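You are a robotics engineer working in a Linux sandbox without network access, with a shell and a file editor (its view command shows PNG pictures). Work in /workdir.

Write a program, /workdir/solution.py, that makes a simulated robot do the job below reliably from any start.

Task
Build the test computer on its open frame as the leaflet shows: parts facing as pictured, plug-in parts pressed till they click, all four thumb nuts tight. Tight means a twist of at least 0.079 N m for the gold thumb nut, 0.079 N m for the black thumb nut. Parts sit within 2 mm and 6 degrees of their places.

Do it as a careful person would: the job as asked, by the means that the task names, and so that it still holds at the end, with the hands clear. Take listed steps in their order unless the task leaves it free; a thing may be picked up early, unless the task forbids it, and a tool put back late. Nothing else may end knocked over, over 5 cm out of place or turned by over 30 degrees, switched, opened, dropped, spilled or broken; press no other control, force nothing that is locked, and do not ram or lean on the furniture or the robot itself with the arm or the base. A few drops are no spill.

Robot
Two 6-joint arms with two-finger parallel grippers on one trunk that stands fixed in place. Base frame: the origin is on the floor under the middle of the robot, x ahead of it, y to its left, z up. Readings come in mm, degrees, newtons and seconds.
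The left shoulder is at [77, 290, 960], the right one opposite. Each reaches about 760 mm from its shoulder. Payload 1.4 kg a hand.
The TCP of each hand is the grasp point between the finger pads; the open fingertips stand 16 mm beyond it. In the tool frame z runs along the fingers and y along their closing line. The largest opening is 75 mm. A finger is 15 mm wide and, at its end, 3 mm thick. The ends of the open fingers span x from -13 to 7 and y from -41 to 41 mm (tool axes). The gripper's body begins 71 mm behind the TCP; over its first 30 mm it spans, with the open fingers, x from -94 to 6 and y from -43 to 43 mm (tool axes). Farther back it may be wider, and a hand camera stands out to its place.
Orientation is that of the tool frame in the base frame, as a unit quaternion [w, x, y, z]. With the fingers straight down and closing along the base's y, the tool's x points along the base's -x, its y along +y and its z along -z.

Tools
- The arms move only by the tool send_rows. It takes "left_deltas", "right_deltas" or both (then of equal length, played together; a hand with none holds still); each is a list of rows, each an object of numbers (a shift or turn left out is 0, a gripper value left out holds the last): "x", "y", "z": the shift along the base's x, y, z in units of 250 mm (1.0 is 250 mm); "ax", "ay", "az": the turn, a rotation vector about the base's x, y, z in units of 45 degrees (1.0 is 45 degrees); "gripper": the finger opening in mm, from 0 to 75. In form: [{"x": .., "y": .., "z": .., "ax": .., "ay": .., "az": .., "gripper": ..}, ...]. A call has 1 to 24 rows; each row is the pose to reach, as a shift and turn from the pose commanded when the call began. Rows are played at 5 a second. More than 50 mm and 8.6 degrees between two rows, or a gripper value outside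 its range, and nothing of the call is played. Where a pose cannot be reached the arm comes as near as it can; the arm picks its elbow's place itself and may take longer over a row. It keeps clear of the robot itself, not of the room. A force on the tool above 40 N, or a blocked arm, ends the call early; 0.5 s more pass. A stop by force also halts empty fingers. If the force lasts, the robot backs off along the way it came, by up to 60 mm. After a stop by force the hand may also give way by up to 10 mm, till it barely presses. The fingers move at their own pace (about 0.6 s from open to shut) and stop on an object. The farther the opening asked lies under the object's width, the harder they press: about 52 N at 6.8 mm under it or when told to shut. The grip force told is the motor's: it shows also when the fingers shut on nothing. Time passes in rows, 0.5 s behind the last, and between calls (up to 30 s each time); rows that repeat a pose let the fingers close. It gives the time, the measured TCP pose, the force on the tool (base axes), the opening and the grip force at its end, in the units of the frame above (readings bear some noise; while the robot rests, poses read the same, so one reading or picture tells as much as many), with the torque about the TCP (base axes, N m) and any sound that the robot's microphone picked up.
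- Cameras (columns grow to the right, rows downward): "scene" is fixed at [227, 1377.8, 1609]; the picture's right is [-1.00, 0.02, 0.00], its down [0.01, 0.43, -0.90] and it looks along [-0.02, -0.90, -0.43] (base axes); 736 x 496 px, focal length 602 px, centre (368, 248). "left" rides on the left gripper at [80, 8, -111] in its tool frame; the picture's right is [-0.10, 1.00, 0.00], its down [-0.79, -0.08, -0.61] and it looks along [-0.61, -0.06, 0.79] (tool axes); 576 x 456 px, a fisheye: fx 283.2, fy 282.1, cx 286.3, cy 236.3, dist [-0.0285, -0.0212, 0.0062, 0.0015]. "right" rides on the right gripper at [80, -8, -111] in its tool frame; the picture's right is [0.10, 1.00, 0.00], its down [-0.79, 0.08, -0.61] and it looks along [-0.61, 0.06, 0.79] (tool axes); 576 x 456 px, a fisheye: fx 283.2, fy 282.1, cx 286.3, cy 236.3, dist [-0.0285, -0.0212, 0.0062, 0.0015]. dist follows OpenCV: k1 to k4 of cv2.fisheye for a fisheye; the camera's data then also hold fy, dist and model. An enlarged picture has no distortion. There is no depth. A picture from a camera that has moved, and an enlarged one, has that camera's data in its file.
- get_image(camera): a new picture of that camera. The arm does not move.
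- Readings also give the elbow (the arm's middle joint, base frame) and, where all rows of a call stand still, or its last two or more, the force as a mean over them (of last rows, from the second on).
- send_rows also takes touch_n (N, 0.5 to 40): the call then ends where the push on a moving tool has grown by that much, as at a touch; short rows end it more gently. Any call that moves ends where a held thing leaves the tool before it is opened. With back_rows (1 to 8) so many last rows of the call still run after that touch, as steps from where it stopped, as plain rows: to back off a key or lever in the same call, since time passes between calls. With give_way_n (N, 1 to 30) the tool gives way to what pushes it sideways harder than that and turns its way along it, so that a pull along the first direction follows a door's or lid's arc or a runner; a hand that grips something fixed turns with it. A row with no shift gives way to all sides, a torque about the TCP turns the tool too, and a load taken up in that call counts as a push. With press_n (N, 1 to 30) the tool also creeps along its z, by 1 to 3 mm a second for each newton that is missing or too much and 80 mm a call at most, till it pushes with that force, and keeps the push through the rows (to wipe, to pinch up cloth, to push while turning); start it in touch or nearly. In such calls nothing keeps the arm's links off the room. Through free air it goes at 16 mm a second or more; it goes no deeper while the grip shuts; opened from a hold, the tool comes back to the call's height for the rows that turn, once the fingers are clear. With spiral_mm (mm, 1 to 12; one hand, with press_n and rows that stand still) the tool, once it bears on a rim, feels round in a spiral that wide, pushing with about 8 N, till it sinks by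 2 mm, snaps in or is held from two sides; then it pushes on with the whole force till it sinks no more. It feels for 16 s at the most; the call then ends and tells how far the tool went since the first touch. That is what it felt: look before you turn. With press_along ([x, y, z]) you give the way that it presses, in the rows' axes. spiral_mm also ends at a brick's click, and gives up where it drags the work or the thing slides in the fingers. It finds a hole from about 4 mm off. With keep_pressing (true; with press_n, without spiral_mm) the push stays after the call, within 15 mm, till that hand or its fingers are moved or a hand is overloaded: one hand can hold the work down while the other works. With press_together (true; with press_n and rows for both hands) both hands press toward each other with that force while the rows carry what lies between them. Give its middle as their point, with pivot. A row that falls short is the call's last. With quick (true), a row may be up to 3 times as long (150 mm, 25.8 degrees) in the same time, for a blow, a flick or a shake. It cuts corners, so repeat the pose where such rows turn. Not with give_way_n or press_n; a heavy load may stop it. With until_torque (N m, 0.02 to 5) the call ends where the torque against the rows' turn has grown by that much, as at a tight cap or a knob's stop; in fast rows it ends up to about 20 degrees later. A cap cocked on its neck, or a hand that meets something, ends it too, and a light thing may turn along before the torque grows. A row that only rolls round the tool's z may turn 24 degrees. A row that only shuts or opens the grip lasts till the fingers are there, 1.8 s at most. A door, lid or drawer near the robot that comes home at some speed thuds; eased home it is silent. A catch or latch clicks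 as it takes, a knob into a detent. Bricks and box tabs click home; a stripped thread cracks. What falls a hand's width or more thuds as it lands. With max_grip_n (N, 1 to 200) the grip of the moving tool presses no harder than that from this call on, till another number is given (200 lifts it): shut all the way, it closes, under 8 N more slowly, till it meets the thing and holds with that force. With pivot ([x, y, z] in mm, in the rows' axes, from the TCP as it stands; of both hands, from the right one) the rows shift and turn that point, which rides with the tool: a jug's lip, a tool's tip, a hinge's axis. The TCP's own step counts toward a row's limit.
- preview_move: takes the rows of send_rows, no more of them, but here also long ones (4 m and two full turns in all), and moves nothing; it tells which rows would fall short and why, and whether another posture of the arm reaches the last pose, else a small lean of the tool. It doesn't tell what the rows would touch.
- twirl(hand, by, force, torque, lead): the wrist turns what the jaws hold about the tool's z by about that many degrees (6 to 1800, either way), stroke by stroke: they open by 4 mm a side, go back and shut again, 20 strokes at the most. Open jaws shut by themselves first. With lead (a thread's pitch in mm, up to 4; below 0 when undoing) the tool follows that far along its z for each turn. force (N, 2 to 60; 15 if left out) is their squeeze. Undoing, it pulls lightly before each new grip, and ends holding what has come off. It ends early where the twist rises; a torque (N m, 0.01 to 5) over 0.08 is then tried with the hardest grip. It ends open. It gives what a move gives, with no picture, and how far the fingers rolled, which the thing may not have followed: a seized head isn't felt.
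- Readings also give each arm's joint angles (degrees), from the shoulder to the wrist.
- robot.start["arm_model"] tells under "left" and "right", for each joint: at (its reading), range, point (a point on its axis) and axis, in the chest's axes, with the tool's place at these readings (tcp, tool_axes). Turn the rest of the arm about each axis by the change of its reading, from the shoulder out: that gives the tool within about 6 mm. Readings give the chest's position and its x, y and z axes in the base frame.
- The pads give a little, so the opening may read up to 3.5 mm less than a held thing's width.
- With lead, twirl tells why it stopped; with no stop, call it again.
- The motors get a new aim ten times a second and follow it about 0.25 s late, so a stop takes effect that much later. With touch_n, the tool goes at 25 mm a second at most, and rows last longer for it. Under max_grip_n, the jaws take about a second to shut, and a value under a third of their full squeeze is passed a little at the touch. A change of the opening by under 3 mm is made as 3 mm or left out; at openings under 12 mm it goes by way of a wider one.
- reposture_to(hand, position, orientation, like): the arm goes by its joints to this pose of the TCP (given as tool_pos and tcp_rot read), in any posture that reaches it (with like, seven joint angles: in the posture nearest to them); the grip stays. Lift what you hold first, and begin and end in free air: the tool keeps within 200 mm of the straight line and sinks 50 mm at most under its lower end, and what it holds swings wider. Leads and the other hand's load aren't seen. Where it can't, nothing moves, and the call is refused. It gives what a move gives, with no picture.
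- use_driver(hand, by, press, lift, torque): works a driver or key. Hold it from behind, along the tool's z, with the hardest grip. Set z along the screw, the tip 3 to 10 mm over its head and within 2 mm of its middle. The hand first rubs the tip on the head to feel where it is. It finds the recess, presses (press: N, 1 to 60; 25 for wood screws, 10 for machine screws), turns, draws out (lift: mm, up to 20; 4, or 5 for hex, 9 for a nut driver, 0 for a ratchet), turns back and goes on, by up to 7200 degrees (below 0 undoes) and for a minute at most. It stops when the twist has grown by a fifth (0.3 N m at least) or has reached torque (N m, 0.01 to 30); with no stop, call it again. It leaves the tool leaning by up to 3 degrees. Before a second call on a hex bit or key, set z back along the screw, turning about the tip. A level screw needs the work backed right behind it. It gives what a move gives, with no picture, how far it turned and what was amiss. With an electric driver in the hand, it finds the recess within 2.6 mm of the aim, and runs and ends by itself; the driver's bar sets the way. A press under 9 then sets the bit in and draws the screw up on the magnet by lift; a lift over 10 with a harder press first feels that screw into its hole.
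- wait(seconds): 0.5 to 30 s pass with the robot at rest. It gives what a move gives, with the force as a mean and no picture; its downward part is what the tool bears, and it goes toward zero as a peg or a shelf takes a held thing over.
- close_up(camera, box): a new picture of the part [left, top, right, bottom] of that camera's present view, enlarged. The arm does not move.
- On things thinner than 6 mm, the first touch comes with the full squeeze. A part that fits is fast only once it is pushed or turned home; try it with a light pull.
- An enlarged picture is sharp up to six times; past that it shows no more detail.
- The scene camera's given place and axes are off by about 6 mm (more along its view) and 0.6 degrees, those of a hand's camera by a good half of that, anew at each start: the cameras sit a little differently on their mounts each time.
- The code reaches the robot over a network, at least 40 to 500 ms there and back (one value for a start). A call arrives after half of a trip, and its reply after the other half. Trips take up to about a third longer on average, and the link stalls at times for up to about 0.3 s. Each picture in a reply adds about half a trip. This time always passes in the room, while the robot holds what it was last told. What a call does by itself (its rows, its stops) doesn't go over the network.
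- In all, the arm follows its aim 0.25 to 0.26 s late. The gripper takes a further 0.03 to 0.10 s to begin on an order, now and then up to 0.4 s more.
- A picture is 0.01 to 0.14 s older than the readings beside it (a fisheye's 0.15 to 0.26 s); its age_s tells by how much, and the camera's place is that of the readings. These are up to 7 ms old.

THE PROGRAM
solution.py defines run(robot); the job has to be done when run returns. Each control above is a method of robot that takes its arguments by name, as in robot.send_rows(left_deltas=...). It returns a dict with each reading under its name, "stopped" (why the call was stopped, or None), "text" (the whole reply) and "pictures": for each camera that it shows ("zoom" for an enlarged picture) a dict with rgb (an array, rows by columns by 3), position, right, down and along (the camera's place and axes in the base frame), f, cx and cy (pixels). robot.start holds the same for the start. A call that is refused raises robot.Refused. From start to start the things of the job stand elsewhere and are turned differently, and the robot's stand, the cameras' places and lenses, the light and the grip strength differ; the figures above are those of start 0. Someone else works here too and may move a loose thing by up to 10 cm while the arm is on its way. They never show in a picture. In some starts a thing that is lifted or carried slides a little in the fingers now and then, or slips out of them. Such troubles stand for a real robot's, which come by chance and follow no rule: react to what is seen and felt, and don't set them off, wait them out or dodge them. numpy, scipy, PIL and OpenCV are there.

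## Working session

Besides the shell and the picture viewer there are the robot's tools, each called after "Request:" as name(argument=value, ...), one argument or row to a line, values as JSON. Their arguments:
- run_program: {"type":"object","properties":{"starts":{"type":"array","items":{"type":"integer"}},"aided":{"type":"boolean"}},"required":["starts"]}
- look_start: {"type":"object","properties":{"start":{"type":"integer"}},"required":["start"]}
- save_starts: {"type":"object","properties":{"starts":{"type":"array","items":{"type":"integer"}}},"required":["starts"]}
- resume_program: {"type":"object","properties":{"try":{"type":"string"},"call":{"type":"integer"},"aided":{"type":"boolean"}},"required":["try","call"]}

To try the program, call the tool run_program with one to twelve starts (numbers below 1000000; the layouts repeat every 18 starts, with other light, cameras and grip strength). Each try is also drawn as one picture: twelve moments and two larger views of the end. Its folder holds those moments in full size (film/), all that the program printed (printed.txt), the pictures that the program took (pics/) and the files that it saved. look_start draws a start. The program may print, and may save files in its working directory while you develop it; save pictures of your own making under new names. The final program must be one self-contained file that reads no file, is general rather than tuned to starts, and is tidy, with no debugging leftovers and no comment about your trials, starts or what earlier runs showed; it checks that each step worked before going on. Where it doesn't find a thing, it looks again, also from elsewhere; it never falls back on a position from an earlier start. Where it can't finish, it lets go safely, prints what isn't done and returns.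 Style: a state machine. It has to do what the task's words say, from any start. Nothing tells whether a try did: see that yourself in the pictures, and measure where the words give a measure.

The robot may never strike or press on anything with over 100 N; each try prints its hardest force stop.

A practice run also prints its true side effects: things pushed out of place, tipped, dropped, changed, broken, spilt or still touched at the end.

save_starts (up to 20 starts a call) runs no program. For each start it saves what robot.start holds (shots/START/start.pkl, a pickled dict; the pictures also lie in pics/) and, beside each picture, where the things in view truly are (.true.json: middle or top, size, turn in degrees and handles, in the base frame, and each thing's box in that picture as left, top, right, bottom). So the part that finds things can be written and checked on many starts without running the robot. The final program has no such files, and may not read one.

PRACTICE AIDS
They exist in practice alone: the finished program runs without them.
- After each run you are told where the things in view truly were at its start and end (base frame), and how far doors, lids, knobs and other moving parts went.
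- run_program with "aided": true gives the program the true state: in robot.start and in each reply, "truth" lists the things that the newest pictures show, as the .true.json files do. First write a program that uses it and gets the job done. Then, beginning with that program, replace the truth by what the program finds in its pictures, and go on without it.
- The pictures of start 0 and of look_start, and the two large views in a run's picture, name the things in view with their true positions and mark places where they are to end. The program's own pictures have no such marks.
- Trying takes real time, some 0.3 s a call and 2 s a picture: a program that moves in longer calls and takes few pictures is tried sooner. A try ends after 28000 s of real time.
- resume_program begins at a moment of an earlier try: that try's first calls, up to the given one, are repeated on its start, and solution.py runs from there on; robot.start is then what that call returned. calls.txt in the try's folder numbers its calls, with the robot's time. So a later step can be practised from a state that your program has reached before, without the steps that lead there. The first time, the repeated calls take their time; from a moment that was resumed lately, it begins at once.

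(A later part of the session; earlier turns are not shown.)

```bash
cd /workdir && cat src/j_job.py
```

```text
# ------------------------------------------------------------------- the job

class Job:
    """The build as a state machine. Each state is a method that gives the name of the next one."""

    PATIENCE = 12

    def __init__(self, robot):
        self.robot, self.scene = robot, Scene(robot)
        self.skills = Skills(self.scene)
        self.planner, self.arms = self.skills.planner, self.scene.arms
        self.steps = seats(self.scene.computer)
        self.goal = self.thing = self.move = self.hand = self.berth = self.failed = None
        self.pulls, self.lookouts, self.coaxings, self.start_afresh = 8, -1, 0, False
        self.state, self.troubles, self.searches, self.shunned, self.set_aside = "survey", 0, 0, [], []

    def advance(self):
        try:
            self.state = getattr(self, self.state)()
        except (Trouble, self.robot.Refused) as trouble:
            print(f"Trouble in '{self.state}': {trouble}")
            self.troubles, self.failed = self.troubles + 1, self.state
            self.state = "recover" if self.troubles < self.PATIENCE else "finish"

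    def survey(self):
        for arm in self.arms:
            self.skills.park(arm)
        for arm, outlook in itertools.product(self.arms, OUTLOOKS):
            self.skills.look_from(arm, outlook, first=True)
        return "choose"

    def choose(self):
        """Takes up the next step of the leaflet, once the frame stands within easy reach."""
        if not self.steps:
            return "finish"
        self.goal = self.steps[0]
        if self.scene.computer.local is None or (self.searches < 3 and self.strays()):
            return "search"
        if self.lookouts < 2 * len(NOOKS) - 1 and len(self.scene.placed()) < len(self.scene.things):
            return "search"
        if any(arm.load and (self.start_afresh or not self.pulls and arm.load.name != self.goal.name) for arm in self.arms):
            self.goal = Aside(None)
            return self.decide([])
        self.start_afresh = False
        if self.pulls:
            return "arrange"
        things = [thing for thing in self.scene.named(self.goal.name) if thing.local is not None]
        for thing in things:
            if self.goal.screwed and thing.hand is None and gap(thing.pose, self.skills.place(self.goal))[0] < 9:
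                self.thing = thing
                return "tighten"
        return self.decide(things) if things else "search"

    def strays(self):
        """The things that have gone missing since they were seen."""
        return [thing for thing in self.scene.things if thing.local is None and thing.last is not None]

    def decide(self, things):
        """Plans for the one of some things that is easiest to bring to the goal."""
        held = [arm.load for arm in self.arms if arm.load is not None]
        moves = [(self.planner.plan(thing, self.goal, self.shunned), thing) for thing in held or things]
        self.move, self.thing = min(moves, key=lambda entry: entry[0].cost if entry[0] else np.inf)
        trace("choose", self.thing.name, *((self.move.action, self.move.arm.side, self.move.cost, self.move.opening, (self.move.place @ self.move.grasp)[:3, 2], self.move.place[:3, 3]) if self.move else ()))
        return self.move.action if self.move else "coax"

    def arrange(self):
        """Clears the way for the frame and plans the next pull at it."""
        computer = self.scene.computer
        self.berth = self.planner.berth() if self.berth is None else self.berth
        lane = self.planner.lane(self.berth, 22.0)
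        things = [thing for thing in self.scene.placed() if thing is not computer and self.scene.is_loose(thing)
                  and lane.distance(apply(thing.pose, thing.shape.corners)).min() <= (-22.0 if thing.shape.radius > 40 else 0.0)]
        if self.planner.remoteness(computer.pose, self.berth) > (25.0 if self.berth[0, 3] < 460 else 12.0) or any(arm.load for arm in self.arms):
            if things and self.troubles < 3 or any(arm.load for arm in self.arms):
                self.goal = Aside(Relief([(lane, pose()), *self.planner.reserved()]))
                return self.decide(things)
            self.move = self.planner.pull(self.berth)
            trace("pull", gap(computer.pose, self.berth), *((self.move.arm.side, self.move.shift, self.move.grasp[:3, 3]) if self.move else ()))
            if self.move is not None:
                self.pulls -= 1
                return "draw"
        self.pulls = 0
        return "choose"

    def draw(self):
        self.skills.draw(self.move)
        return "choose"

    def search(self):
        """Looks round for what is missing: first where a thing was last, then from another place each time."""
        self.searches += 1
        if self.searches > 44:
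            raise Trouble(f"no {self.goal.name} is to be seen")
        if self.strays() and self.searches % 12 in (1, 2):
            self.skills.look_over(self.strays()[0], (0, 50, -50)[self.searches % 3])
        else:
            self.lookouts += 1
            rounds, k = divmod(self.lookouts // 2, len(NOOKS + OUTLOOKS))
            (x, y, z), yaw, pitch = (NOOKS + OUTLOOKS)[k]
            self.skills.look_from(self.arms[self.lookouts % 2], ((x, y - 25 * (rounds % 3), z), yaw + 15 * (rounds % 3), pitch))
        return "choose"

    def coax(self):
        """Plans for a thing that no grasp fits."""
        self.coaxings += 1
        self.move = Coaxer(self.planner).plan(self.thing) if self.thing.hand is None and self.coaxings < 25 else None
        if self.move is None:
            return "make_room"
        trace("coax", self.thing.name, self.move.action, self.move.arm.side, self.move.cost, self.move.opening, self.move.shift, self.move.place[:3, 3])
        return self.move.action

    def make_room(self):
        """Sets aside the nearest part that hems a thing in."""
        def apart(other):
            return other.shape.distance(apply(inverse(other.pose) @ self.thing.pose, self.thing.shape.corners)).min()

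        others = [other for other in self.scene.placed() if other not in (self.thing, self.scene.computer, *self.set_aside)]
        for other in sorted(others, key=apart) if self.thing.hand is None else ():
            self.move = self.planner.plan(other, Aside(None), self.shunned) if apart(other) < 45 else None
            if self.move is not None:
                self.thing = other
                self.set_aside.append(other)
                return "pick"
        raise Trouble(f"the {self.thing.name} cannot be got hold of")

    def drag(self):
        self.skills.drag(self.move, self.thing)
        return "choose"

    def shove(self):
        self.skills.shove(self.move, self.thing)
        return "choose"

    def tip_up(self):
        self.skills.tip_up(self.move, self.thing)
        return "choose"

    def pick(self):
        self.skills.pick(self.move, self.thing)
        return "choose"

    def put_down(self):
        self.skills.put_down(self.move)
        return "choose"

    def hand_over(self):
        self.skills.hand_over(self.move, self.thing)
        return "choose"

    def deliver(self):
        if isinstance(self.goal, Aside):
            return "put_down"
        self.goal.local, self.hand = inverse(self.scene.computer.pose) @ self.move.place, self.move.arm
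        if self.goal.screwed:
            self.skills.fasten(self.move, self.goal)
            return "tighten"
        self.goal.presses = 0
        self.skills.fit(self.move, self.goal)
        return "check"

    def tighten(self):
        self.hand = self.skills.tighten(self.thing, self.goal)
        return "check"

    def check(self):
        """A part is done when it is seen in its place and, if it is to, has clicked or got tight."""
        seat = self.goal
        across, low, height = self.skills.inspect(self.hand, self.thing, seat)
        in_socket = across < 3.0 and height < seat.rim + 1.0
        if in_socket and len(seat.forces) > 1 and not (seat.fast or seat.presses) and low > 4.0 and seat.hardest < max(seat.forces):
            return "refit"
        if seat.plugged and in_socket and (not seat.fast and seat.presses < 3 or height > 2.2 and seat.presses < 1):
            return "press"
        if not seat.fast and (across > 2.0 or height > 2.0):
            if across == np.inf:
                self.thing.forget()
            raise Trouble(f"the {self.thing.name} does not sit right")
        if seat.plugged and not seat.fast:
            print(f"Not sure: the {seat.name} is down in its socket, but no click was heard")
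        self.skills.join(self.thing, seat)
        self.steps.pop(0)
        self.troubles, self.searches, self.coaxings, self.shunned, self.set_aside = 0, 0, 0, [], []
        return "choose"

    def refit(self):
        self.goal.presses += 1
        self.move = self.planner.plan(self.thing, self.goal)
        if self.move is not None:
            self.hand = self.move.arm
            self.skills.refit(self.move, self.thing, self.goal)
        return "check" if self.thing.local is not None else "choose"

    def press(self):
        self.hand = self.skills.press(self.thing, self.goal)
        self.goal.presses += 1
        return "check"

    def recover(self):
        """Gets the hands clear and has the next try go another way."""
        if self.move is not None and self.failed in ("pick", "hand_over", "draw"):
            self.shunned.append((self.move.arm, self.move.grasp))
        for arm in self.arms:
            self.skills.get_clear(arm)
        self.start_afresh = self.troubles % 2 == 0
        lying = self.thing is not None and self.thing.local is not None and self.thing.hand is None
        return "review" if lying and self.failed in ("pick", "drag", "shove", "tip_up") else "choose"

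    def review(self):
        """Looks what a mishap has done to a thing and its neighbours."""
        self.scene.distrust(self.thing.middle)
        self.skills.look_over(self.thing, (0, 40, -40)[self.troubles % 3])
        return "choose"

    def finish(self):
        """Leaves the hands empty and clear of everything."""
        for arm in sorted(self.arms, key=lambda arm: arm.load is None):
            with contextlib.suppress(Trouble, self.robot.Refused):
                if self.steps:
                    self.skills.get_clear(arm)
                if arm.load is not None:
                    self.skills.lay_down(arm)
                self.skills.park(arm)
        for step in self.steps:
            print(f"Not done: the {step.name}")


def run(robot):
    job = Job(robot)
    while job.state is not None:
        job.advance()
```

```bash
cd /workdir && sed -n 298,398p src/i_skills.py
```

```text
    def drag(self, move, thing):
        """Slides a thing along under the fingertips."""
        arm, tips, force = move.arm, np.array([0.0, 0.0, TIP]), 4.0 if thing.shape.radius < 20 else 6.0
        self.make_way(arm)
        arm.grip(move.opening)
        self.go(arm, raised(thing.pose @ move.grasp, 30.0))
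        if not self.find_again(arm, thing):
            return
        self.settle(arm, lambda: raised(thing.pose @ move.grasp, 4.0), 10.0 * UP)
        arm.slide(raised(thing.pose @ move.grasp, -1.0), 2.5)
        arm.push(arm.tool, -force * UP, tips)
        start, end = arm.tool, move.place @ move.grasp
        end[2, 3] = start[2, 3]
        arm.haul(arm.line(start, end), force * (0.45 * unit(move.shift) - UP), tips)
        trace("dragged", move.shift, apply(arm.tool, tips) - apply(start, tips), arm.force)
        arm.push(arm.tool, np.zeros(3), tips)
        self.withdraw(arm, 45.0)
        thing.put(move.place, variances((8, 8, 1.0, 1.5, 1.5, 10)))
        if not self.scene.look_at(arm, thing, least=0.47):
            thing.forget()

    def shove(self, move, thing):
        """Pushes a thing along from the side with the shut fingertips."""
        arm, tips = move.arm, np.array([0.0, 0.0, TIP])
        self.make_way(arm)
        arm.grip(0)
        self.go(arm, raised(thing.pose @ move.grasp, self.headroom(thing, move.grasp)))
        if not self.find_again(arm, thing):
            return
        start = thing.pose @ move.grasp
        self.settle(arm, lambda: raised(start, 12.0), 10.0 * UP)
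        arm.slide(start, 4.0)
        arm.haul(arm.line(start, shifted(start, move.shift)), 1.2 * unit(move.shift), tips)
        trace("shoved", move.shift, apply(arm.tool, tips) - apply(start, tips), arm.force)
        arm.slide(shifted(arm.tool, -3.0 * unit(move.shift)), 3.0)
        self.withdraw(arm, self.headroom(thing, move.grasp) + 10.0)
        arm.grip(75)
        thing.put(move.place, variances((8, 8, 2.0, 3.0, 3.0, 10)))
        if not self.scene.look_at(arm, thing, least=0.5):
            thing.forget()

    def tip_up(self, move, thing):
        """Pushes the flat fan against a tray's edge and rolls it up on end over that edge."""
        arm, wall, tips = move.arm, move.place, np.array([0.0, 0.0, TIP])
        tools, forces = tipping_path(move.grasp)
        self.make_way(arm)
        arm.grip(move.opening)
        self.go(arm, raised(wall @ shifted(tools[0], (-22, 0, 0)), 40.0))
        if not self.find_again(arm, thing):
            return
        outermost = apply(inverse(wall) @ thing.pose, thing.shape.corners)[:, 0].min()
        arm.approach(wall @ shifted(tools[0], (outermost + 76.0, 0, 0)), 25.0 * UP)
        tools, forces = wall @ tools, forces @ wall[:3, :3].T
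        arm.haul(arm.line(arm.tool, tools[0]), 0.5 * forces[0], tips)
        arm.push(tools[0], forces[0], tips)
        trace("against", (inverse(tools[0]) @ arm.tool)[:3, 3], arm.force)
        arm.haul([arm.calibration.exact(tool) for tool in tools], forces, tips)
        trace("tipped", (inverse(tools[-1]) @ arm.tool)[:3, 3], arm.force)
        arm.push(arm.tool, np.zeros(3), tips)
        self.withdraw(arm, 45.0)
        arm.grip(75)
        thing.put(wall @ pose((8.5, 0, 40), rz(0 if thing.pose[2, 0] > 0 else 180)), variances((3, 5, 2, 3, 5, 4), wall[:3, :3]))
        if not self.scene.look_at(arm, thing, least=0.47):
            thing.forget()

    def find_again(self, arm, thing):
        """Whether a thing on the bench still lies much as it did, as far as the camera can tell."""
        before, wobbly = thing.pose, self.scene.is_loose(thing) and (thing.shape.radius > 25 or thing.last is not None)
        if not (self.scene.look_at(arm, thing, SETTLED, NUDGED + TOPPLED * wobbly, 0.38) or self.hidden(arm, thing)):
            thing.forget()
        return thing.local is not None and gap(before, thing.pose)[0] < 15

    def hidden(self, arm, thing):
        arm.lens.eye = arm.eye
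        return self.scene.exposure(arm.lens, thing) < 0.35

    def ease(self, arm):
        arm.push(arm.tool, -2.0 * UP, apply(arm.load.local, arm.load.shape.middle), 3)

    def withdraw(self, arm, height=40.0):
        arm.slide(raised(arm.tool, height), 8.0)

    # ---- fitting

    def place(self, seat):
        return self.scene.computer.pose @ seat.local

    def miss(self, thing, seat):
        """The largest sideways error at the lower corners of a part, and their least and greatest height."""
        feet = thing.shape.corners[thing.shape.corners[:, 2] < thing.shape.low[2] + 0.5]
        if thing.kind.repeats > 4:
            feet = feet.mean(0, keepdims=True)
        errors = apply(inverse(self.place(seat)) @ thing.pose, feet) - feet
        return errors[np.hypot(errors[:, 0], errors[:, 1]).argmax(), :2], np.array([errors[:, 2].min(), errors[:, 2].max()])

    def sight_in(self, arm, thing, seat):
        """Measures a part and the computer in one picture, and again from the side if the other hand is watching."""
        scene, found, seen = self.scene, False, False
        for k, eye in enumerate([arm, self.other(arm)][:1 + self.other(arm).watching] + [arm]):
            if eye is arm and k and found and seen:
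```

```bash
cd /workdir && cat src/f_arm.py src/b_kin.py
```

```text
# ---------------------------------------------------------------------- arms

class Trouble(Exception):
    """A step did not go as it should."""


class Arm:
    """One arm. Poses given to it are true ones: it allows for calibration, friction, load and soft joints."""

    STIFFNESS = np.array([80.0, 80.0, 80.0, 10.0, 10.0, 10.0]) * 1000 * np.pi / 180
    LAG = np.array([0.25, 0.75, 0.6, 0.55, 0.45, 0.33])
    RUN_UP = np.array([0.35, 0.8, 0.8, 0.8, 0.7, 0.7])
    PACE = np.array([0.2, 0.12, 0.12, 0.16, 0.2, 1.0])

    def __init__(self, robot, side, belief):
        self.robot, self.side, self.chain = robot, side, Chain(side)
        self.posture, self.clicks = Posture(np.zeros(6), np.zeros(6)), 0
        self.note(robot.start)
        self.aim = self.posture.q.copy()
        self.lens = View(robot.start["pictures"][side])
        self.calibration = Calibration(self.chain, inverse(self.chain.tool(self.aim)) @ self.lens.read, belief)
        self.leads = np.array([-self.LAG, self.LAG])
        self.resting = self.chain.joints(pose((350, 430 * self.chain.mirror, 1000), hand_axes(10 * self.chain.mirror, 8)))
        self.goal, self.load, self.gain, self.oriented, self.watching = self.aim.copy(), None, np.ones(3), False, False

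    @property
    def tool(self):
        return self.calibration.tool(self.posture)

    @property
    def eye(self):
        return self.calibration.eye(self.posture)

    def note(self, reply):
        w, x, y, z = reply[self.side + "_tcp_rot"]
        self.posture.q = self.chain.joints(pose(reply[self.side + "_tool_pos"], Rotation.from_quat((x, y, z, w)).as_matrix()))
        self.opening, self.force = reply[self.side + "_gripper_width"], np.array(reply[self.side + "_ft_force"])
        self.moment = np.array(reply[self.side + "_moment"])
        self.reply, self.heard = reply, " ".join(line for line in reply["text"].splitlines() if line.startswith("heard"))
        self.clicks += "click" in self.heard or "snap" in self.heard

    def picture(self, box=None):
        if box is None:
            picture = self.robot.get_image(camera=self.side)["pictures"][self.side]
        else:
            picture = self.robot.close_up(camera=self.side, box=[float(edge) for edge in box])["pictures"]["zoom"]
        view = View(picture, gain=self.gain)
        self.posture.q = self.chain.joints(view.read @ inverse(self.calibration.mount))
        self.calibration.wander(1.0)
        view.eye = self.eye
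        return view

    def yielding(self, q, force, point):
        """Degrees that the joints give way to a force at a point in the tool frame."""
        points, hinges, tool = self.chain.links(q)
        return (np.cross(apply(tool, point) - points, force) * hinges).sum(1) / self.STIFFNESS

    def command(self, q, way):
        """The joint command under which the arm stops at q when it comes from a given side."""
        aim = q + self.leads.mean(0) + way * (self.leads[1] - self.leads[0]) / 2
        if self.load is not None:
            aim = aim + self.yielding(q, UP * self.load.kind.weight, apply(self.load.local, self.load.kind.centre))
        return aim

    def play(self, aims, opening=None, **options):
        """Sends joint commands as rows."""
        aims = [np.clip(aim, np.maximum(JOINT_LOW, (-180, -180, 16, -180, -180, -180)) + 0.1, JOINT_HIGH - 0.1) for aim in aims]
        longest = np.array([46.0, 8.2]) * (3 if options.get("quick") else 1)
        tools = [self.chain.tool(aim) for aim in (self.aim, *aims)]
        counts = [math.floor((gap(a, b) / longest).max()) + 1 for a, b in zip(tools, tools[1:])]
        aims = [aim for a, b, count in zip([self.aim, *aims], aims, counts) for aim in np.linspace(a, b, count + 1)[1:]]
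        while aims:
            part, aims, start = aims[:24], aims[24:], self.chain.tool(self.aim)
            steps = [np.r_[(tool[:3, 3] - start[:3, 3]) / 250, turn_of(tool[:3, :3] @ start[:3, :3].T) / 45]
                     for tool in map(self.chain.tool, part)]
            rows = [dict(zip(("x", "y", "z", "ax", "ay", "az"), map(float, step))) for step in steps]
            if opening is not None:
                rows[0]["gripper"] = opening
            self.note(self.robot.send_rows(**{self.side + "_deltas": rows}, **options))
            self.calibration.wander(np.abs(part[-1] - self.aim).max())
            for aim in part:
                self.posture.trend = np.clip(self.posture.trend + (aim - self.aim) / self.LAG, -1, 1)
                self.aim = aim
            if self.reply["stopped"] or "out of reach" in self.reply["text"]:
                reason = self.reply["stopped"] or "out of reach"
                self.relax()
                raise Trouble(f"the {self.side} arm was stopped: {reason}")

    def relax(self):
        """Makes the present pose the commanded one."""
        self.aim, self.goal = self.posture.q.copy(), self.posture.q.copy()
        tool = self.chain.tool(self.aim)
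        x, y, z, w = Rotation.from_matrix(tool[:3, :3]).as_quat()
        self.note(self.robot.reposture_to(hand=self.side, position=tool[:3, 3].tolist(), orientation=[w, x, y, z]))

    def timed(self, aims, speed):
        """Rows along a string of commands that start and end gently. speed: millimetres a row at the most."""
        aims = np.array([self.aim, *aims])
        shares = np.linspace(0, 1, 9)[1:, None]
        fine = np.vstack([aims[:1], *(a + shares * (b - a) for a, b in zip(aims, aims[1:]))])
        tools = [self.chain.tool(q) for q in fine]
        steps = np.c_[[gap(a, b) for a, b in zip(tools, tools[1:])], np.abs(np.diff(fine, axis=0))]
        limits = np.r_[speed, min(7.5, speed / 3), np.maximum(speed * self.PACE, 1.5)]
        clock = np.cumsum(np.r_[0.0, (steps / limits).max(1) + 1e-9])
        count = math.ceil(clock[-1]) + 2
        pace = np.minimum(np.minimum(np.arange(1, count + 1), np.arange(count, 0, -1)), 3.0)
        pace = np.full(count, 1.0) if count < 5 else pace
        while clock[-1] * pace.max() / pace.sum() > 1.0:
            pace = np.insert(pace, len(pace) // 2, pace.max())
        moments = np.cumsum(pace) / pace.sum() * clock[-1]
        rows = np.stack([np.interp(moments, clock, joint) for joint in fine.T], 1)
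        return [*rows, rows[-1]]

    def commands(self, path):
        """Commands for a string of joint positions, each leading in the direction in which the joint moves."""
        aims, way, last = [], self.posture.trend, self.goal
        for q in path:
            way = np.clip(way + (q - last) / 0.1, -1, 1)
            aims.append(self.command(q, way))
            last = q
        return aims

    def follow(self, path, speed=40.0):
        rows = self.timed(self.commands(path), speed)
        self.play(rows + rows[-1:] * 2 * (speed > 20))
        self.goal = path[-1]

    def line(self, start, end):
        """Joint positions along the straight way between two poses."""
        count = math.ceil(max(gap(start, end)) / 8) + 1
        path = [self.calibration.exact(blend(start, end, share)) for share in np.linspace(0, 1, count + 1)[1:]]
        return [within_range(q) for q in path]

    def slide(self, tool, speed=12.0):
        self.follow(self.line(self.tool, tool), speed)

    def approach(self, tool, back):
        """Comes to a pose from a little way back, with every joint running up from a known side."""
        start = within_range(self.calibration.exact(shifted(tool, back)))
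        step = self.calibration.exact(tool) - start
        way = np.where(np.abs(step) > 0.15, np.sign(step), (1, 1, 1, 1, 1, self.chain.mirror))
        q = self.calibration.exact(tool, way)
        behind = q - way * np.maximum(np.abs(step), self.RUN_UP)
        first, second, last = self.command(behind, -way), self.command(behind, way), self.command(q, way)
        count = max(4, math.ceil(norm(back) / 6))
        rows = self.timed([first], 15.0) + [second + (last - second) * share for share in np.linspace(0, 1, count + 1)]
        self.play([*rows, last])
        self.goal = q
        if (self.tool - tool)[:3, 3] @ unit(back) < 2.5:
            self.learn_leads(q, (way > 0).astype(int))

    def learn_leads(self, q, side):
        effect = self.chain.jacobian(q) * np.repeat((1.0, 2.5), 3)[:, None]
        miss = np.clip(np.linalg.solve(effect.T @ effect + 0.8 * np.eye(6), effect.T @ effect @ (q - self.posture.q)), -1, 1)
        self.leads[side, np.arange(6)] += 0.5 * miss
        self.leads[1 - side, np.arange(6)] += 0.2 * miss
        self.leads = np.clip(self.leads, [-2.4 * self.LAG, 0 * self.LAG], [0 * self.LAG, 2.4 * self.LAG])

    def strength(self, q, point):
        """The hardest downward push at a point in the tool frame that the soft joints allow."""
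        far, wide = gap(self.chain.tool(q), self.chain.tool(q + self.yielding(q, -20.0 * UP, point)))
        return 20.0 * min(112.0 / far, 18.5 / wide)

    def push(self, tool, force, point, rows=5):
        """Aims at a pose and leans toward it with a force that acts at a point in the tool frame."""
        q = self.calibration.exact(tool)
        aim = self.command(q, np.zeros(6)) + self.yielding(q, force, point)
        far, wide = gap(self.chain.tool(self.aim), self.chain.tool(aim))
        rows = max(rows, math.ceil(max(far / 30, wide / 5)))
        self.play([self.aim + (aim - self.aim) * share for share in (*np.linspace(0, 1, rows + 1)[1:], 1.0)])
        self.goal = self.posture.q.copy()

    def lean_on(self, way, point):
        """Carries a push on to the hardest that the robot's own pressing gives, and lets it off."""
        q = self.posture.q
        creep = apply(self.chain.tool(q + self.yielding(q, way, point)) - self.chain.tool(q), point)
        self.play([self.aim] * 10, press_n=min(34.0 * unit(creep) @ way, 30.0), press_along=unit(creep).tolist())
        trace("leant", self.force, self.heard)
        self.relax()

    def haul(self, path, force, point):
        """Moves along joint positions against a force."""
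        forces = np.broadcast_to(force, (len(path), 3))
        aims = [aim + self.yielding(q, load, point) for aim, q, load in zip(self.commands(path), path, forces)]
        self.play(self.timed(aims, 6.0))
        self.goal = self.posture.q.copy()

    def stir(self, tool, radius, force, point):
        """Presses down at a pose while going round it in ever smaller circles."""
        angles = np.radians(np.arange(0, 22 * 50, 50))
        ways = np.c_[np.cos(angles), np.sin(angles), 0 * angles]
        sizes = np.linspace(1.0, 0.25, len(ways))
        path = [self.calibration.exact(shifted(tool, radius * size * way)) for size, way in zip(sizes, ways)]
        forces = [force * (0.25 * size * np.cross(UP, way) - UP) for size, way in zip(sizes, ways)]
        aims = [aim + self.yielding(q, load, point) for aim, q, load in zip(self.commands(path), path, forces)]
        q = self.calibration.exact(tool)
        self.play([*aims, *[self.command(q, np.zeros(6)) + self.yielding(q, -force * UP, point)] * 2])
        self.goal = self.posture.q.copy()

    def spin(self, tool, angle, step, force=np.zeros(3), middle=None, opening=None):
        """Turns the hand from a pose about a vertical axis, by so many degrees a row, after setting the fingers."""
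        count, middle = math.ceil(abs(angle) / step), tool[:3, 3] if middle is None else middle
        shares = np.r_[0.5, np.arange(1.5, count + 1), count + 1] / (count + 1)
        path = [self.calibration.exact(turned_about(tool, middle, rz(angle * share))) for share in shares]
        aims = [aim + self.yielding(q, force, np.zeros(3)) for aim, q in zip(self.commands(path), path)]
        self.play([self.aim] * (opening is not None) + [*aims, aims[-1]], opening, quick=step > 7)
        self.goal = path[-1]

    def grip(self, opening):
        self.note(self.robot.send_rows(**{self.side + "_deltas": [{"gripper": float(np.clip(opening, 0, 75))}] * 2}))


def within_range(q):
    """The nearest joint position that the arm can take. An overstretched one is drawn in without turning the hand."""
    short = max(21.0 - q[2], 0.0)
    back = min(short, 7.2) / 2
    return np.clip(q + (0, -back, short, back - short, 0, 0), JOINT_LOW, JOINT_HIGH)

# ---------------------------------------------------------------- kinematics

JOINT_LOW = np.array([-100.0, -88.0, 2.0, -88.0, 12.0, -118.0])
JOINT_HIGH = np.array([100.0, 118.0, 165.0, 88.0, 168.0, 118.0])
UPPER_ARM = 264.0
FOREARM = np.array([245.0, 0.0, 60.0])
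WRIST_LINK = 74.0
WRIST_TO_TCP = np.array([44.0, 0.0, 166.3])
FLANGE = np.array([[0.0, 0.0, 1.0], [0.0, 1.0, 0.0], [-1.0, 0.0, 0.0]])


class Chain:
    """Forward and inverse kinematics of one arm."""

    def __init__(self, side):
        self.mirror = 1.0 if side == "left" else -1.0
        self.base = np.array([60.0, 300.0 * self.mirror, 960.0])

    def links(self, q):
        """Points and axes of the six joints, and the tool's pose."""
        m = self.mirror
        swing = rz(-m * q[0])
        shoulder = self.base + swing[:, 0] * 20.0
        elbow = shoulder + swing @ ry(q[1])[:, 2] * UPPER_ARM
        knuckle = elbow + swing @ ry(q[1] + q[2] - 90) @ FOREARM
        link = swing @ ry(q[1] + q[2] + q[3] - 90)
        wrist = knuckle + link[:, 0] * WRIST_LINK
        axes = link @ rz(m * (q[4] - 90)) @ rx(-m * q[5]) @ FLANGE
        points = np.array([self.base, shoulder, elbow, knuckle, wrist, wrist])
        side = swing[:, 1]
        hinges = np.array([-m * UP, side, side, side, m * link[:, 2], -m * axes[:, 2]])
        return points, hinges, pose(wrist + axes @ WRIST_TO_TCP, axes)

    def tool(self, q):
        return self.links(q)[2]

    def jacobian(self, q):
        """Shift (mm) and turn (degrees) of the tool for one degree at each joint."""
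        points, hinges, tool = self.links(q)
        return np.vstack([np.radians(np.cross(hinges, tool[:3, 3] - points)).T, hinges.T])

    def joints(self, tools):
        """Joint angles for one or many tool poses, with the elbow up. Too far a pose gives an overstretched elbow."""
        m = self.mirror
        axes = tools[..., :3, :3]
        wrist = tools[..., :3, 3] - axes @ WRIST_TO_TCP - self.base
        azimuth = np.arctan2(wrist[..., 1], wrist[..., 0])
        cos, sin = np.cos(azimuth)[..., None], np.sin(azimuth)[..., None]
        rows = axes @ FLANGE.T
        forward, side = cos * rows[..., 0, :] + sin * rows[..., 1, :], cos * rows[..., 1, :] - sin * rows[..., 0, :]
        pitch = np.arctan2(-rows[..., 2, 0], forward[..., 0])
        bend = np.arcsin(np.clip(side[..., 0], -1, 1))
        roll = np.arctan2(-side[..., 2], side[..., 1])
        ahead = np.hypot(wrist[..., 0], wrist[..., 1]) - 20.0 - WRIST_LINK * np.cos(pitch)
        above = wrist[..., 2] + WRIST_LINK * np.sin(pitch)
        reach, fore = np.hypot(ahead, above), math.hypot(FOREARM[0], FOREARM[2])
        inner = np.arccos(np.clip((UPPER_ARM ** 2 + reach ** 2 - fore ** 2) / (2 * UPPER_ARM * reach), -1, 1))
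        crook = np.arccos(np.clip((reach ** 2 - UPPER_ARM ** 2 - fore ** 2) / (2 * UPPER_ARM * fore), -1, 1))
        second = np.arctan2(ahead, above) - inner
        third = crook + math.atan2(FOREARM[2], FOREARM[0]) - np.maximum(reach / (UPPER_ARM + fore) - 1, 0)
        fourth = wrap(pitch + np.pi / 2 - second - third, 2 * np.pi)
        return np.degrees(np.stack([-m * azimuth, second, third, fourth, np.pi / 2 + m * bend, -m * roll], -1))

    def motors(self, tools, q):
        """The middles of the housings that stand out round the wrist, for one or many tool poses and their joint angles."""
        azimuth, pitch = np.radians(-self.mirror * q[..., 0]), np.radians(q[..., 1:4].sum(-1) - 90)
        level = np.stack([np.cos(azimuth), np.sin(azimuth), 0 * azimuth], -1)
        cos, sin = np.cos(pitch)[..., None], np.sin(pitch)[..., None]
        along, outward = cos * level - sin * UP, sin * level + cos * UP
        wrist = tools[..., :3, 3] - tools[..., :3, :3] @ WRIST_TO_TCP
        return np.stack([wrist + 52.0 * outward, wrist + 88.0 * outward, wrist - WRIST_LINK * along], -2)


def leeway(q):
    """Degrees left before a joint ends or the elbow is stretched; negative where out of reach."""
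    return np.minimum(np.minimum(q - JOINT_LOW, JOINT_HIGH - q).min(-1), (q[..., 2] - 19.0) / 2)
```

```bash
cd /workdir && cat src/h_slide.py
```

```text
# ------------------------------------------------- things that no grasp fits

class Chart:
    """The cheapest ways along which a thing can slide from where it lies."""

    STEP = 5

    def __init__(self, thing, relief, arms):
        hull = ConvexHull((apply(thing.pose, thing.shape.corners) - thing.middle)[:, :2])
        inner, outer = -hull.equations[:, 2].max(), np.linalg.norm(hull.points, axis=1).max()
        floor = max(relief.heights(thing.middle[:2] + 0.8 * hull.points[hull.vertices]).min() - BENCH_TOP, 0.0)
        tall, low, edge = (relief.spaces(*limits)[::self.STEP, ::self.STEP]
                           for limits in ((-np.inf, floor + 6.0), (-np.inf, floor + 2.0), (-1.0, np.inf)))
        self.points = np.moveaxis(np.indices(tall.shape), 0, -1) * self.STEP + Relief.CORNER
        reach = np.min([np.linalg.norm(self.points - arm.chain.base[:2], axis=-1) for arm in arms], axis=0)
        danger = sum(weight * np.maximum(need - space, 0) for weight, need, space in (
            (0.6, outer + 6, tall), (6.0, inner + 2, tall), (0.2, outer + 4, low), (3.0, inner + 2, low),
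            (0.5, 45, edge), (8.0, 18, edge), (0.03, reach, 520)))
        index, links = np.arange(tall.size).reshape(tall.shape), []
        for step in itertools.product(range(-2, 3), repeat=2):
            if math.gcd(*step) == 1:
                here, there = index[2:-2, 2:-2].ravel(), np.roll(index, step, (0, 1))[2:-2, 2:-2].ravel()
                worse = np.maximum(danger.flat[there] - danger.flat[here], 0)
                links.append((self.STEP * norm(step) * (1 + 0.05 * danger.flat[there]) + 4.0 * worse, here, there))
        weights, *ends = map(np.concatenate, zip(*links))
        graph = coo_matrix((weights, ends), (tall.size,) * 2)
        self.costs, self.before = dijkstra(graph, indices=self.cell(thing.middle), return_predecessors=True)

    def cell(self, point):
        cells = np.rint((point[..., :2] - Relief.CORNER) / self.STEP).astype(int)
        return np.ravel_multi_index(tuple(np.moveaxis(cells, -1, 0)), self.points.shape[:2], mode="clip")

    def legs(self, goal):
        """Ends of straight first legs of the way to a point."""
        cells = [self.cell(goal)]
        while self.before[cells[-1]] >= 0:
            cells.append(self.before[cells[-1]])
        way = np.vstack([self.points.reshape(-1, 2)[cells[:0:-1]], goal[:2]])
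        straight = [k for k in range(1, len(way)) if norm(way[k] - way[0]) < 130
                    and np.abs((way[:k] - way[0]) @ unit(way[k] - way[0])[::-1].dot(np.diag((1, -1)))).max() < 5.0]
        return [way[k] for k in sorted({math.ceil(share * max(straight, default=0)) for share in (1.0, 0.6, 0.3)})]


def tipping_path(flip):
    """Tool poses and forces that roll the flat fan up over a tray's edge, which is the y axis, with x into the tray."""
    contact, tools, forces = np.array([-80.0, 0.0, 11.0]), [], []
    for angle in range(0, 91, 10):
        axes = hand_axes(180, np.interp(angle, (0, 90), (-20, 0))) @ rz(flip)
        tools.append(pose(ry(angle) @ contact - axes @ rz(-flip) @ (2.8 if flip else 6.6, 0, TIP), axes))
        forces.append(-6.0 * unit(ry(angle) @ contact))
    return np.array(tools), np.array(forces)


@functools.lru_cache(maxsize=None)
def pointings():
    """Poses of a shut hand whose lowest point is the origin, each with its roll."""
    result = []
    for yaw, pitch, roll in itertools.product(range(-90, 91, 15), (0, 15, 30, 45, 55, 64), (0, 60, -60, 90, -90, 115, -115)):
        axes = hand_axes(yaw, pitch) @ rz(roll)
        tips = SHUT_TIPS @ axes.T
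        result.append((pose(-tips[tips[:, 2] < tips[:, 2].min() + 0.3].mean(0), axes), roll))
    return result


class Coaxer:
    """Plans to slide a thing with the fingertips until it can be grasped, or, for the flat fan, tipped up."""

    def __init__(self, planner):
        self.planner, self.scene, self.arms = planner, planner.scene, planner.arms

    def plan(self, thing):
        if not self.scene.is_loose(thing):
            return None
        relief, here = self.scene.relief(thing), self.scene.grounded(thing)
        lying = settled(thing.kind, here, apply(here, thing.shape.corners)[:, 2].min())
        if np.ptp(apply(lying, thing.shape.corners)[:, 2]) > 35:
            return self.shove(thing, relief)
        chart = Chart(thing, relief, self.arms)
        if (lying @ grasps_of(thing.kind).frames)[:, 2, 2].min() < -0.12:
            goal = self.handy_place(thing, here, lying, relief, chart)
            return None if goal is None else self.stroke(thing, relief, chart, goal, 0.0)
        tipping = self.tipping(thing, relief, chart)
        if tipping is None:
            return None
        goal = apply(tipping.place, (-48, 0, 0))
        askew = wrap(heading(tipping.place) - math.degrees(math.atan2(thing.pose[1, 1], thing.pose[0, 1])), 90)
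        depth, along, _ = apply(inverse(tipping.place), thing.middle)
        if -64 < depth < -36 and abs(along) < 9 and abs(askew) < 16:
            return tipping
        return self.stroke(thing, relief, chart, goal, askew)

    def handy_place(self, thing, here, lying, relief, chart):
        """The point nearest along the chart where the thing is easy to grasp, unless it is so where it lies."""
        points, grasps = chart.points[::3, ::3].reshape(-1, 2), grasps_of(thing.kind)
        points = points[np.argsort(chart.costs[chart.cell(points)])][6:1500]
        for part in [thing.middle[None, :2], *np.array_split(points, 30)]:
            places = np.array([shifted(lying if len(part) > 1 else here, np.r_[point - thing.middle[:2], 0]) for point in part])
            costs = (self.planner.taking_costs(grasps, places, relief, relief)[0] + grasps.costs).min((1, 2))
            if costs.min() < (9.0 if len(part) > 1 else 7.0):
                return part[np.argmin(costs + chart.costs[chart.cell(part)] / 25)] if len(part) > 1 else None

    def tipping(self, thing, relief, chart):
        """The move that tips the flat fan up at the best place along the trays' edges."""
        walls = []
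        for tray, frame in trays():
            corners = apply(self.scene.bench.pose @ frame, tray.solids[0].corners[4:])
            for first, last in zip(corners, np.roll(corners, -1, 0)):
                along = unit(last - first)
                axes = np.c_[np.cross(UP, along), -along, UP]
                walls += [pose(first + along * length, axes) for length in np.arange(25, norm(last - first) - 25, 4)]
        walls = np.array(walls)
        lying, standing, near = (relief.heights(placed(walls, sheet(oblong(xs, (-half, half), 0), 2.0))).max(1) - BENCH_TOP
                                 for xs, half in (((-92, -3), 44), ((2, 17), 44), ((2, 25), 54)))
        middles = placed(walls, np.array([[-48.0, 0, 0]]))[:, 0]
        aside = np.abs(np.einsum("ki,ki->k", thing.middle - middles, walls[:, :3, 1]))
        extra = chart.costs[chart.cell(middles)] / 40 + 3.0 * (near > 5) + np.minimum(aside, 12) / 8
        good = (lying < 1) & (standing < 5) & (relief.heights(middles) > BENCH_TOP - 1)
        walls, extra, moves = walls[good], extra[good], []
        for flip, opening in ((0, 40.0), (90, 0.0), (-90, 0.0)):
            tools = tipping_path(flip)[0][::3]
            path = Grasps([shifted(tools[0], (-25, 0, 0)), *tools], [opening] * 5, np.zeros(5))
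            costs = self.planner.standing_costs(path, walls, relief)[0].max(2) + extra[:, None] + abs(flip) / 30
            if np.isfinite(costs).any():
                k, side = np.unravel_index(costs.argmin(), costs.shape)
                moves.append(Move("tip_up", self.arms[side], flip, 0.0, walls[k], opening, costs.min()))
        return min(moves, key=lambda move: move.cost, default=None)

    def touches(self, thing, way):
        """Ways to set the fingertips on a thing's top, in its own frame."""
        offsets = [-5.0 * way] if thing.shape.radius < 20 else [0 * way, *(26.0 * rz(angle)[:, 0] for angle in range(0, 360, 45))]
        touches = []
        for offset in offsets:
            above = thing.middle + offset + 150.0 * UP
            drop = cast([(thing.shape, thing.pose)], above, -UP[None])[0][0]
            for pointing, roll in pointings() if np.isfinite(drop) else ():
                frame = inverse(thing.pose) @ shifted(pointing, above - drop * UP)
                paired = thing.name == "fan" and not offset.any() and not roll
                touches.append((frame, 54.0 * paired, 0.02 * norm(offset) + 0.05 * abs(np.cross(offset, way)[2])))
        return Grasps(*zip(*touches))

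    def stroke(self, thing, relief, chart, goal, askew):
        """The best straight slide along the way to a goal, which with two fingertips also turns the thing."""
        whole, moves = self.scene.relief(), []
        for end in chart.legs(goal):
            shift = np.r_[end - thing.middle[:2], 0.0]
            touches = self.touches(thing, unit(shift))
            start = self.planner.standing_costs(touches, raised(thing.pose, 3.5)[None], whole)[0][0] + touches.costs
            for paired in (False, True):
                chosen = np.isfinite(start).any(0) & ((touches.widths > 0) == paired)
                angle = paired * np.clip(askew, -15 - 0.5 * norm(shift), 15 + 0.5 * norm(shift))
                places = np.array([shifted(turned_about(thing.pose, thing.middle, rz(share * angle)), share * shift)
                                   for share in (0.25, 0.5, 0.75, 1.0)])
                some = touches.some(chosen)
                costs = start[:, chosen] + self.planner.standing_costs(some, places, relief)[0].max(0)
                if np.isfinite(costs).any():
                    side, k = np.unravel_index(costs.argmin(), costs.shape)
                    cost = costs.min() - 12.0 * math.log(norm(shift) + 5) - 0.2 * abs(angle) - paired
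                    moves.append(Move("drag", self.arms[side], some.frames[k], 0.0, places[-1], some.widths[k], cost, shift))
        return min(moves, key=lambda move: move.cost, default=None)

    def walls(self, thing):
        """Points on a thing's steep sides that a fingertip can come down to, each with a way to push there."""
        own, span = Relief([(thing.shape, thing.pose)], self.scene.bare), np.arange(-thing.shape.radius - 10, thing.shape.radius)
        for angle, aside in itertools.product(range(0, 360, 20), span[::9]):
            way = rz(angle)[:, 0]
            line = thing.middle + aside * np.cross(UP, way) + np.outer(span, way)
            heights = own.heights(line)
            steep = heights[3:] - heights[:-3] > 14
            for k in np.flatnonzero(steep[:-1] & ~steep[1:]):
                for height in {heights[k + 3] - 9.0, np.clip(BENCH_TOP + 22.0, heights[k] + 5.0, heights[k + 3] - 9.0)}:
                    start = np.r_[line[k, :2], height] - 9.0 * way
                    (far,), _, (normal,), _ = cast([(thing.shape, thing.pose)], start, way[None])
                    if far < 20 and normal @ way < -0.75:
                        yield start, start + far * way, way

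    def unease(self, thing, places, relief):
        """How hard a thing is to grasp at some places, going by its best few grasps with and without its neighbours."""
        grasps, result = grasps_of(thing.kind), 0.0
        for share, ground in ((1.0, relief), (0.4, self.scene.bare)):
            costs = (self.planner.taking_costs(grasps, places, ground, ground)[0] + grasps.costs).reshape(len(places), -1)
            result += share * np.minimum(np.sort(costs)[:, :3], 16.0).mean(1)
        return result

    def shove(self, thing, relief):
        """The sideways push after which a tall thing is likely to be easiest to grasp."""
        planner, step, pushes = self.planner, 13.0, []
        snags = relief.maps[1].take(relief.cells(apply(thing.pose, thing.kind.skin))) - apply(thing.pose, thing.kind.skin)[:, 2]
        for start, contact, way in self.walls(thing):
            places = towed(thing, contact, 6 * step * way)
            points = placed(places, thing.kind.skin)
            snag = (relief.maps[1].take(relief.cells(points)) - points[..., 2] - np.maximum(snags, 1.0)).max(1)
            free = (snag < 6.0) & (relief.heights(points).min(1) > BENCH_TOP - 1) & [gap(thing.pose, place)[1] < 55 for place in places]
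            places = places[:np.argmin([*free, False])]
            if len(places) >= 2:
                costs = np.convolve(np.r_[22.4, self.unease(thing, places, relief), 22.4], (0.3, 0.5, 0.2), "valid")
                middles = placed(places, thing.shape.middle[None])[:, 0, :2]
                reach = np.min([np.linalg.norm(middles - arm.chain.base[:2], axis=1) for arm in self.arms], axis=0)
                costs += 0.02 * np.abs(reach - 450) + 0.1 * np.maximum(reach - 640, 0)
                costs += np.maximum.accumulate(np.maximum(snag[:len(places)], 0)) + 0.03 * (contact[2] - BENCH_TOP)
                k = costs.argmin()
                pushes.append((costs[k], start, contact - start + (k + 1) * step * way, places[k]))
        whole, moves = self.scene.relief(), []
        hands = Grasps([frame for frame, _ in pointings()], np.zeros(len(pointings())), np.zeros(len(pointings())))
        for cost, start, shift, place in sorted(pushes, key=lambda push: push[0]):
            costs = np.maximum(*(planner.standing_costs(hands, pose(point)[None], ground)[0][0]
                                 for point, ground in ((start, whole), (start + shift, relief))))
            side, k = np.unravel_index(costs.argmin(), costs.shape)
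            if np.isfinite(costs.min()):
                grasp = inverse(thing.pose) @ shifted(hands.frames[k], start)
                moves.append(Move("shove", self.arms[side], grasp, 0.0, place, 0.0, cost + 0.5 * costs.min(), shift))
            if len(moves) == 12:
                break
        return min(moves, key=lambda move: move.cost, default=None)
```

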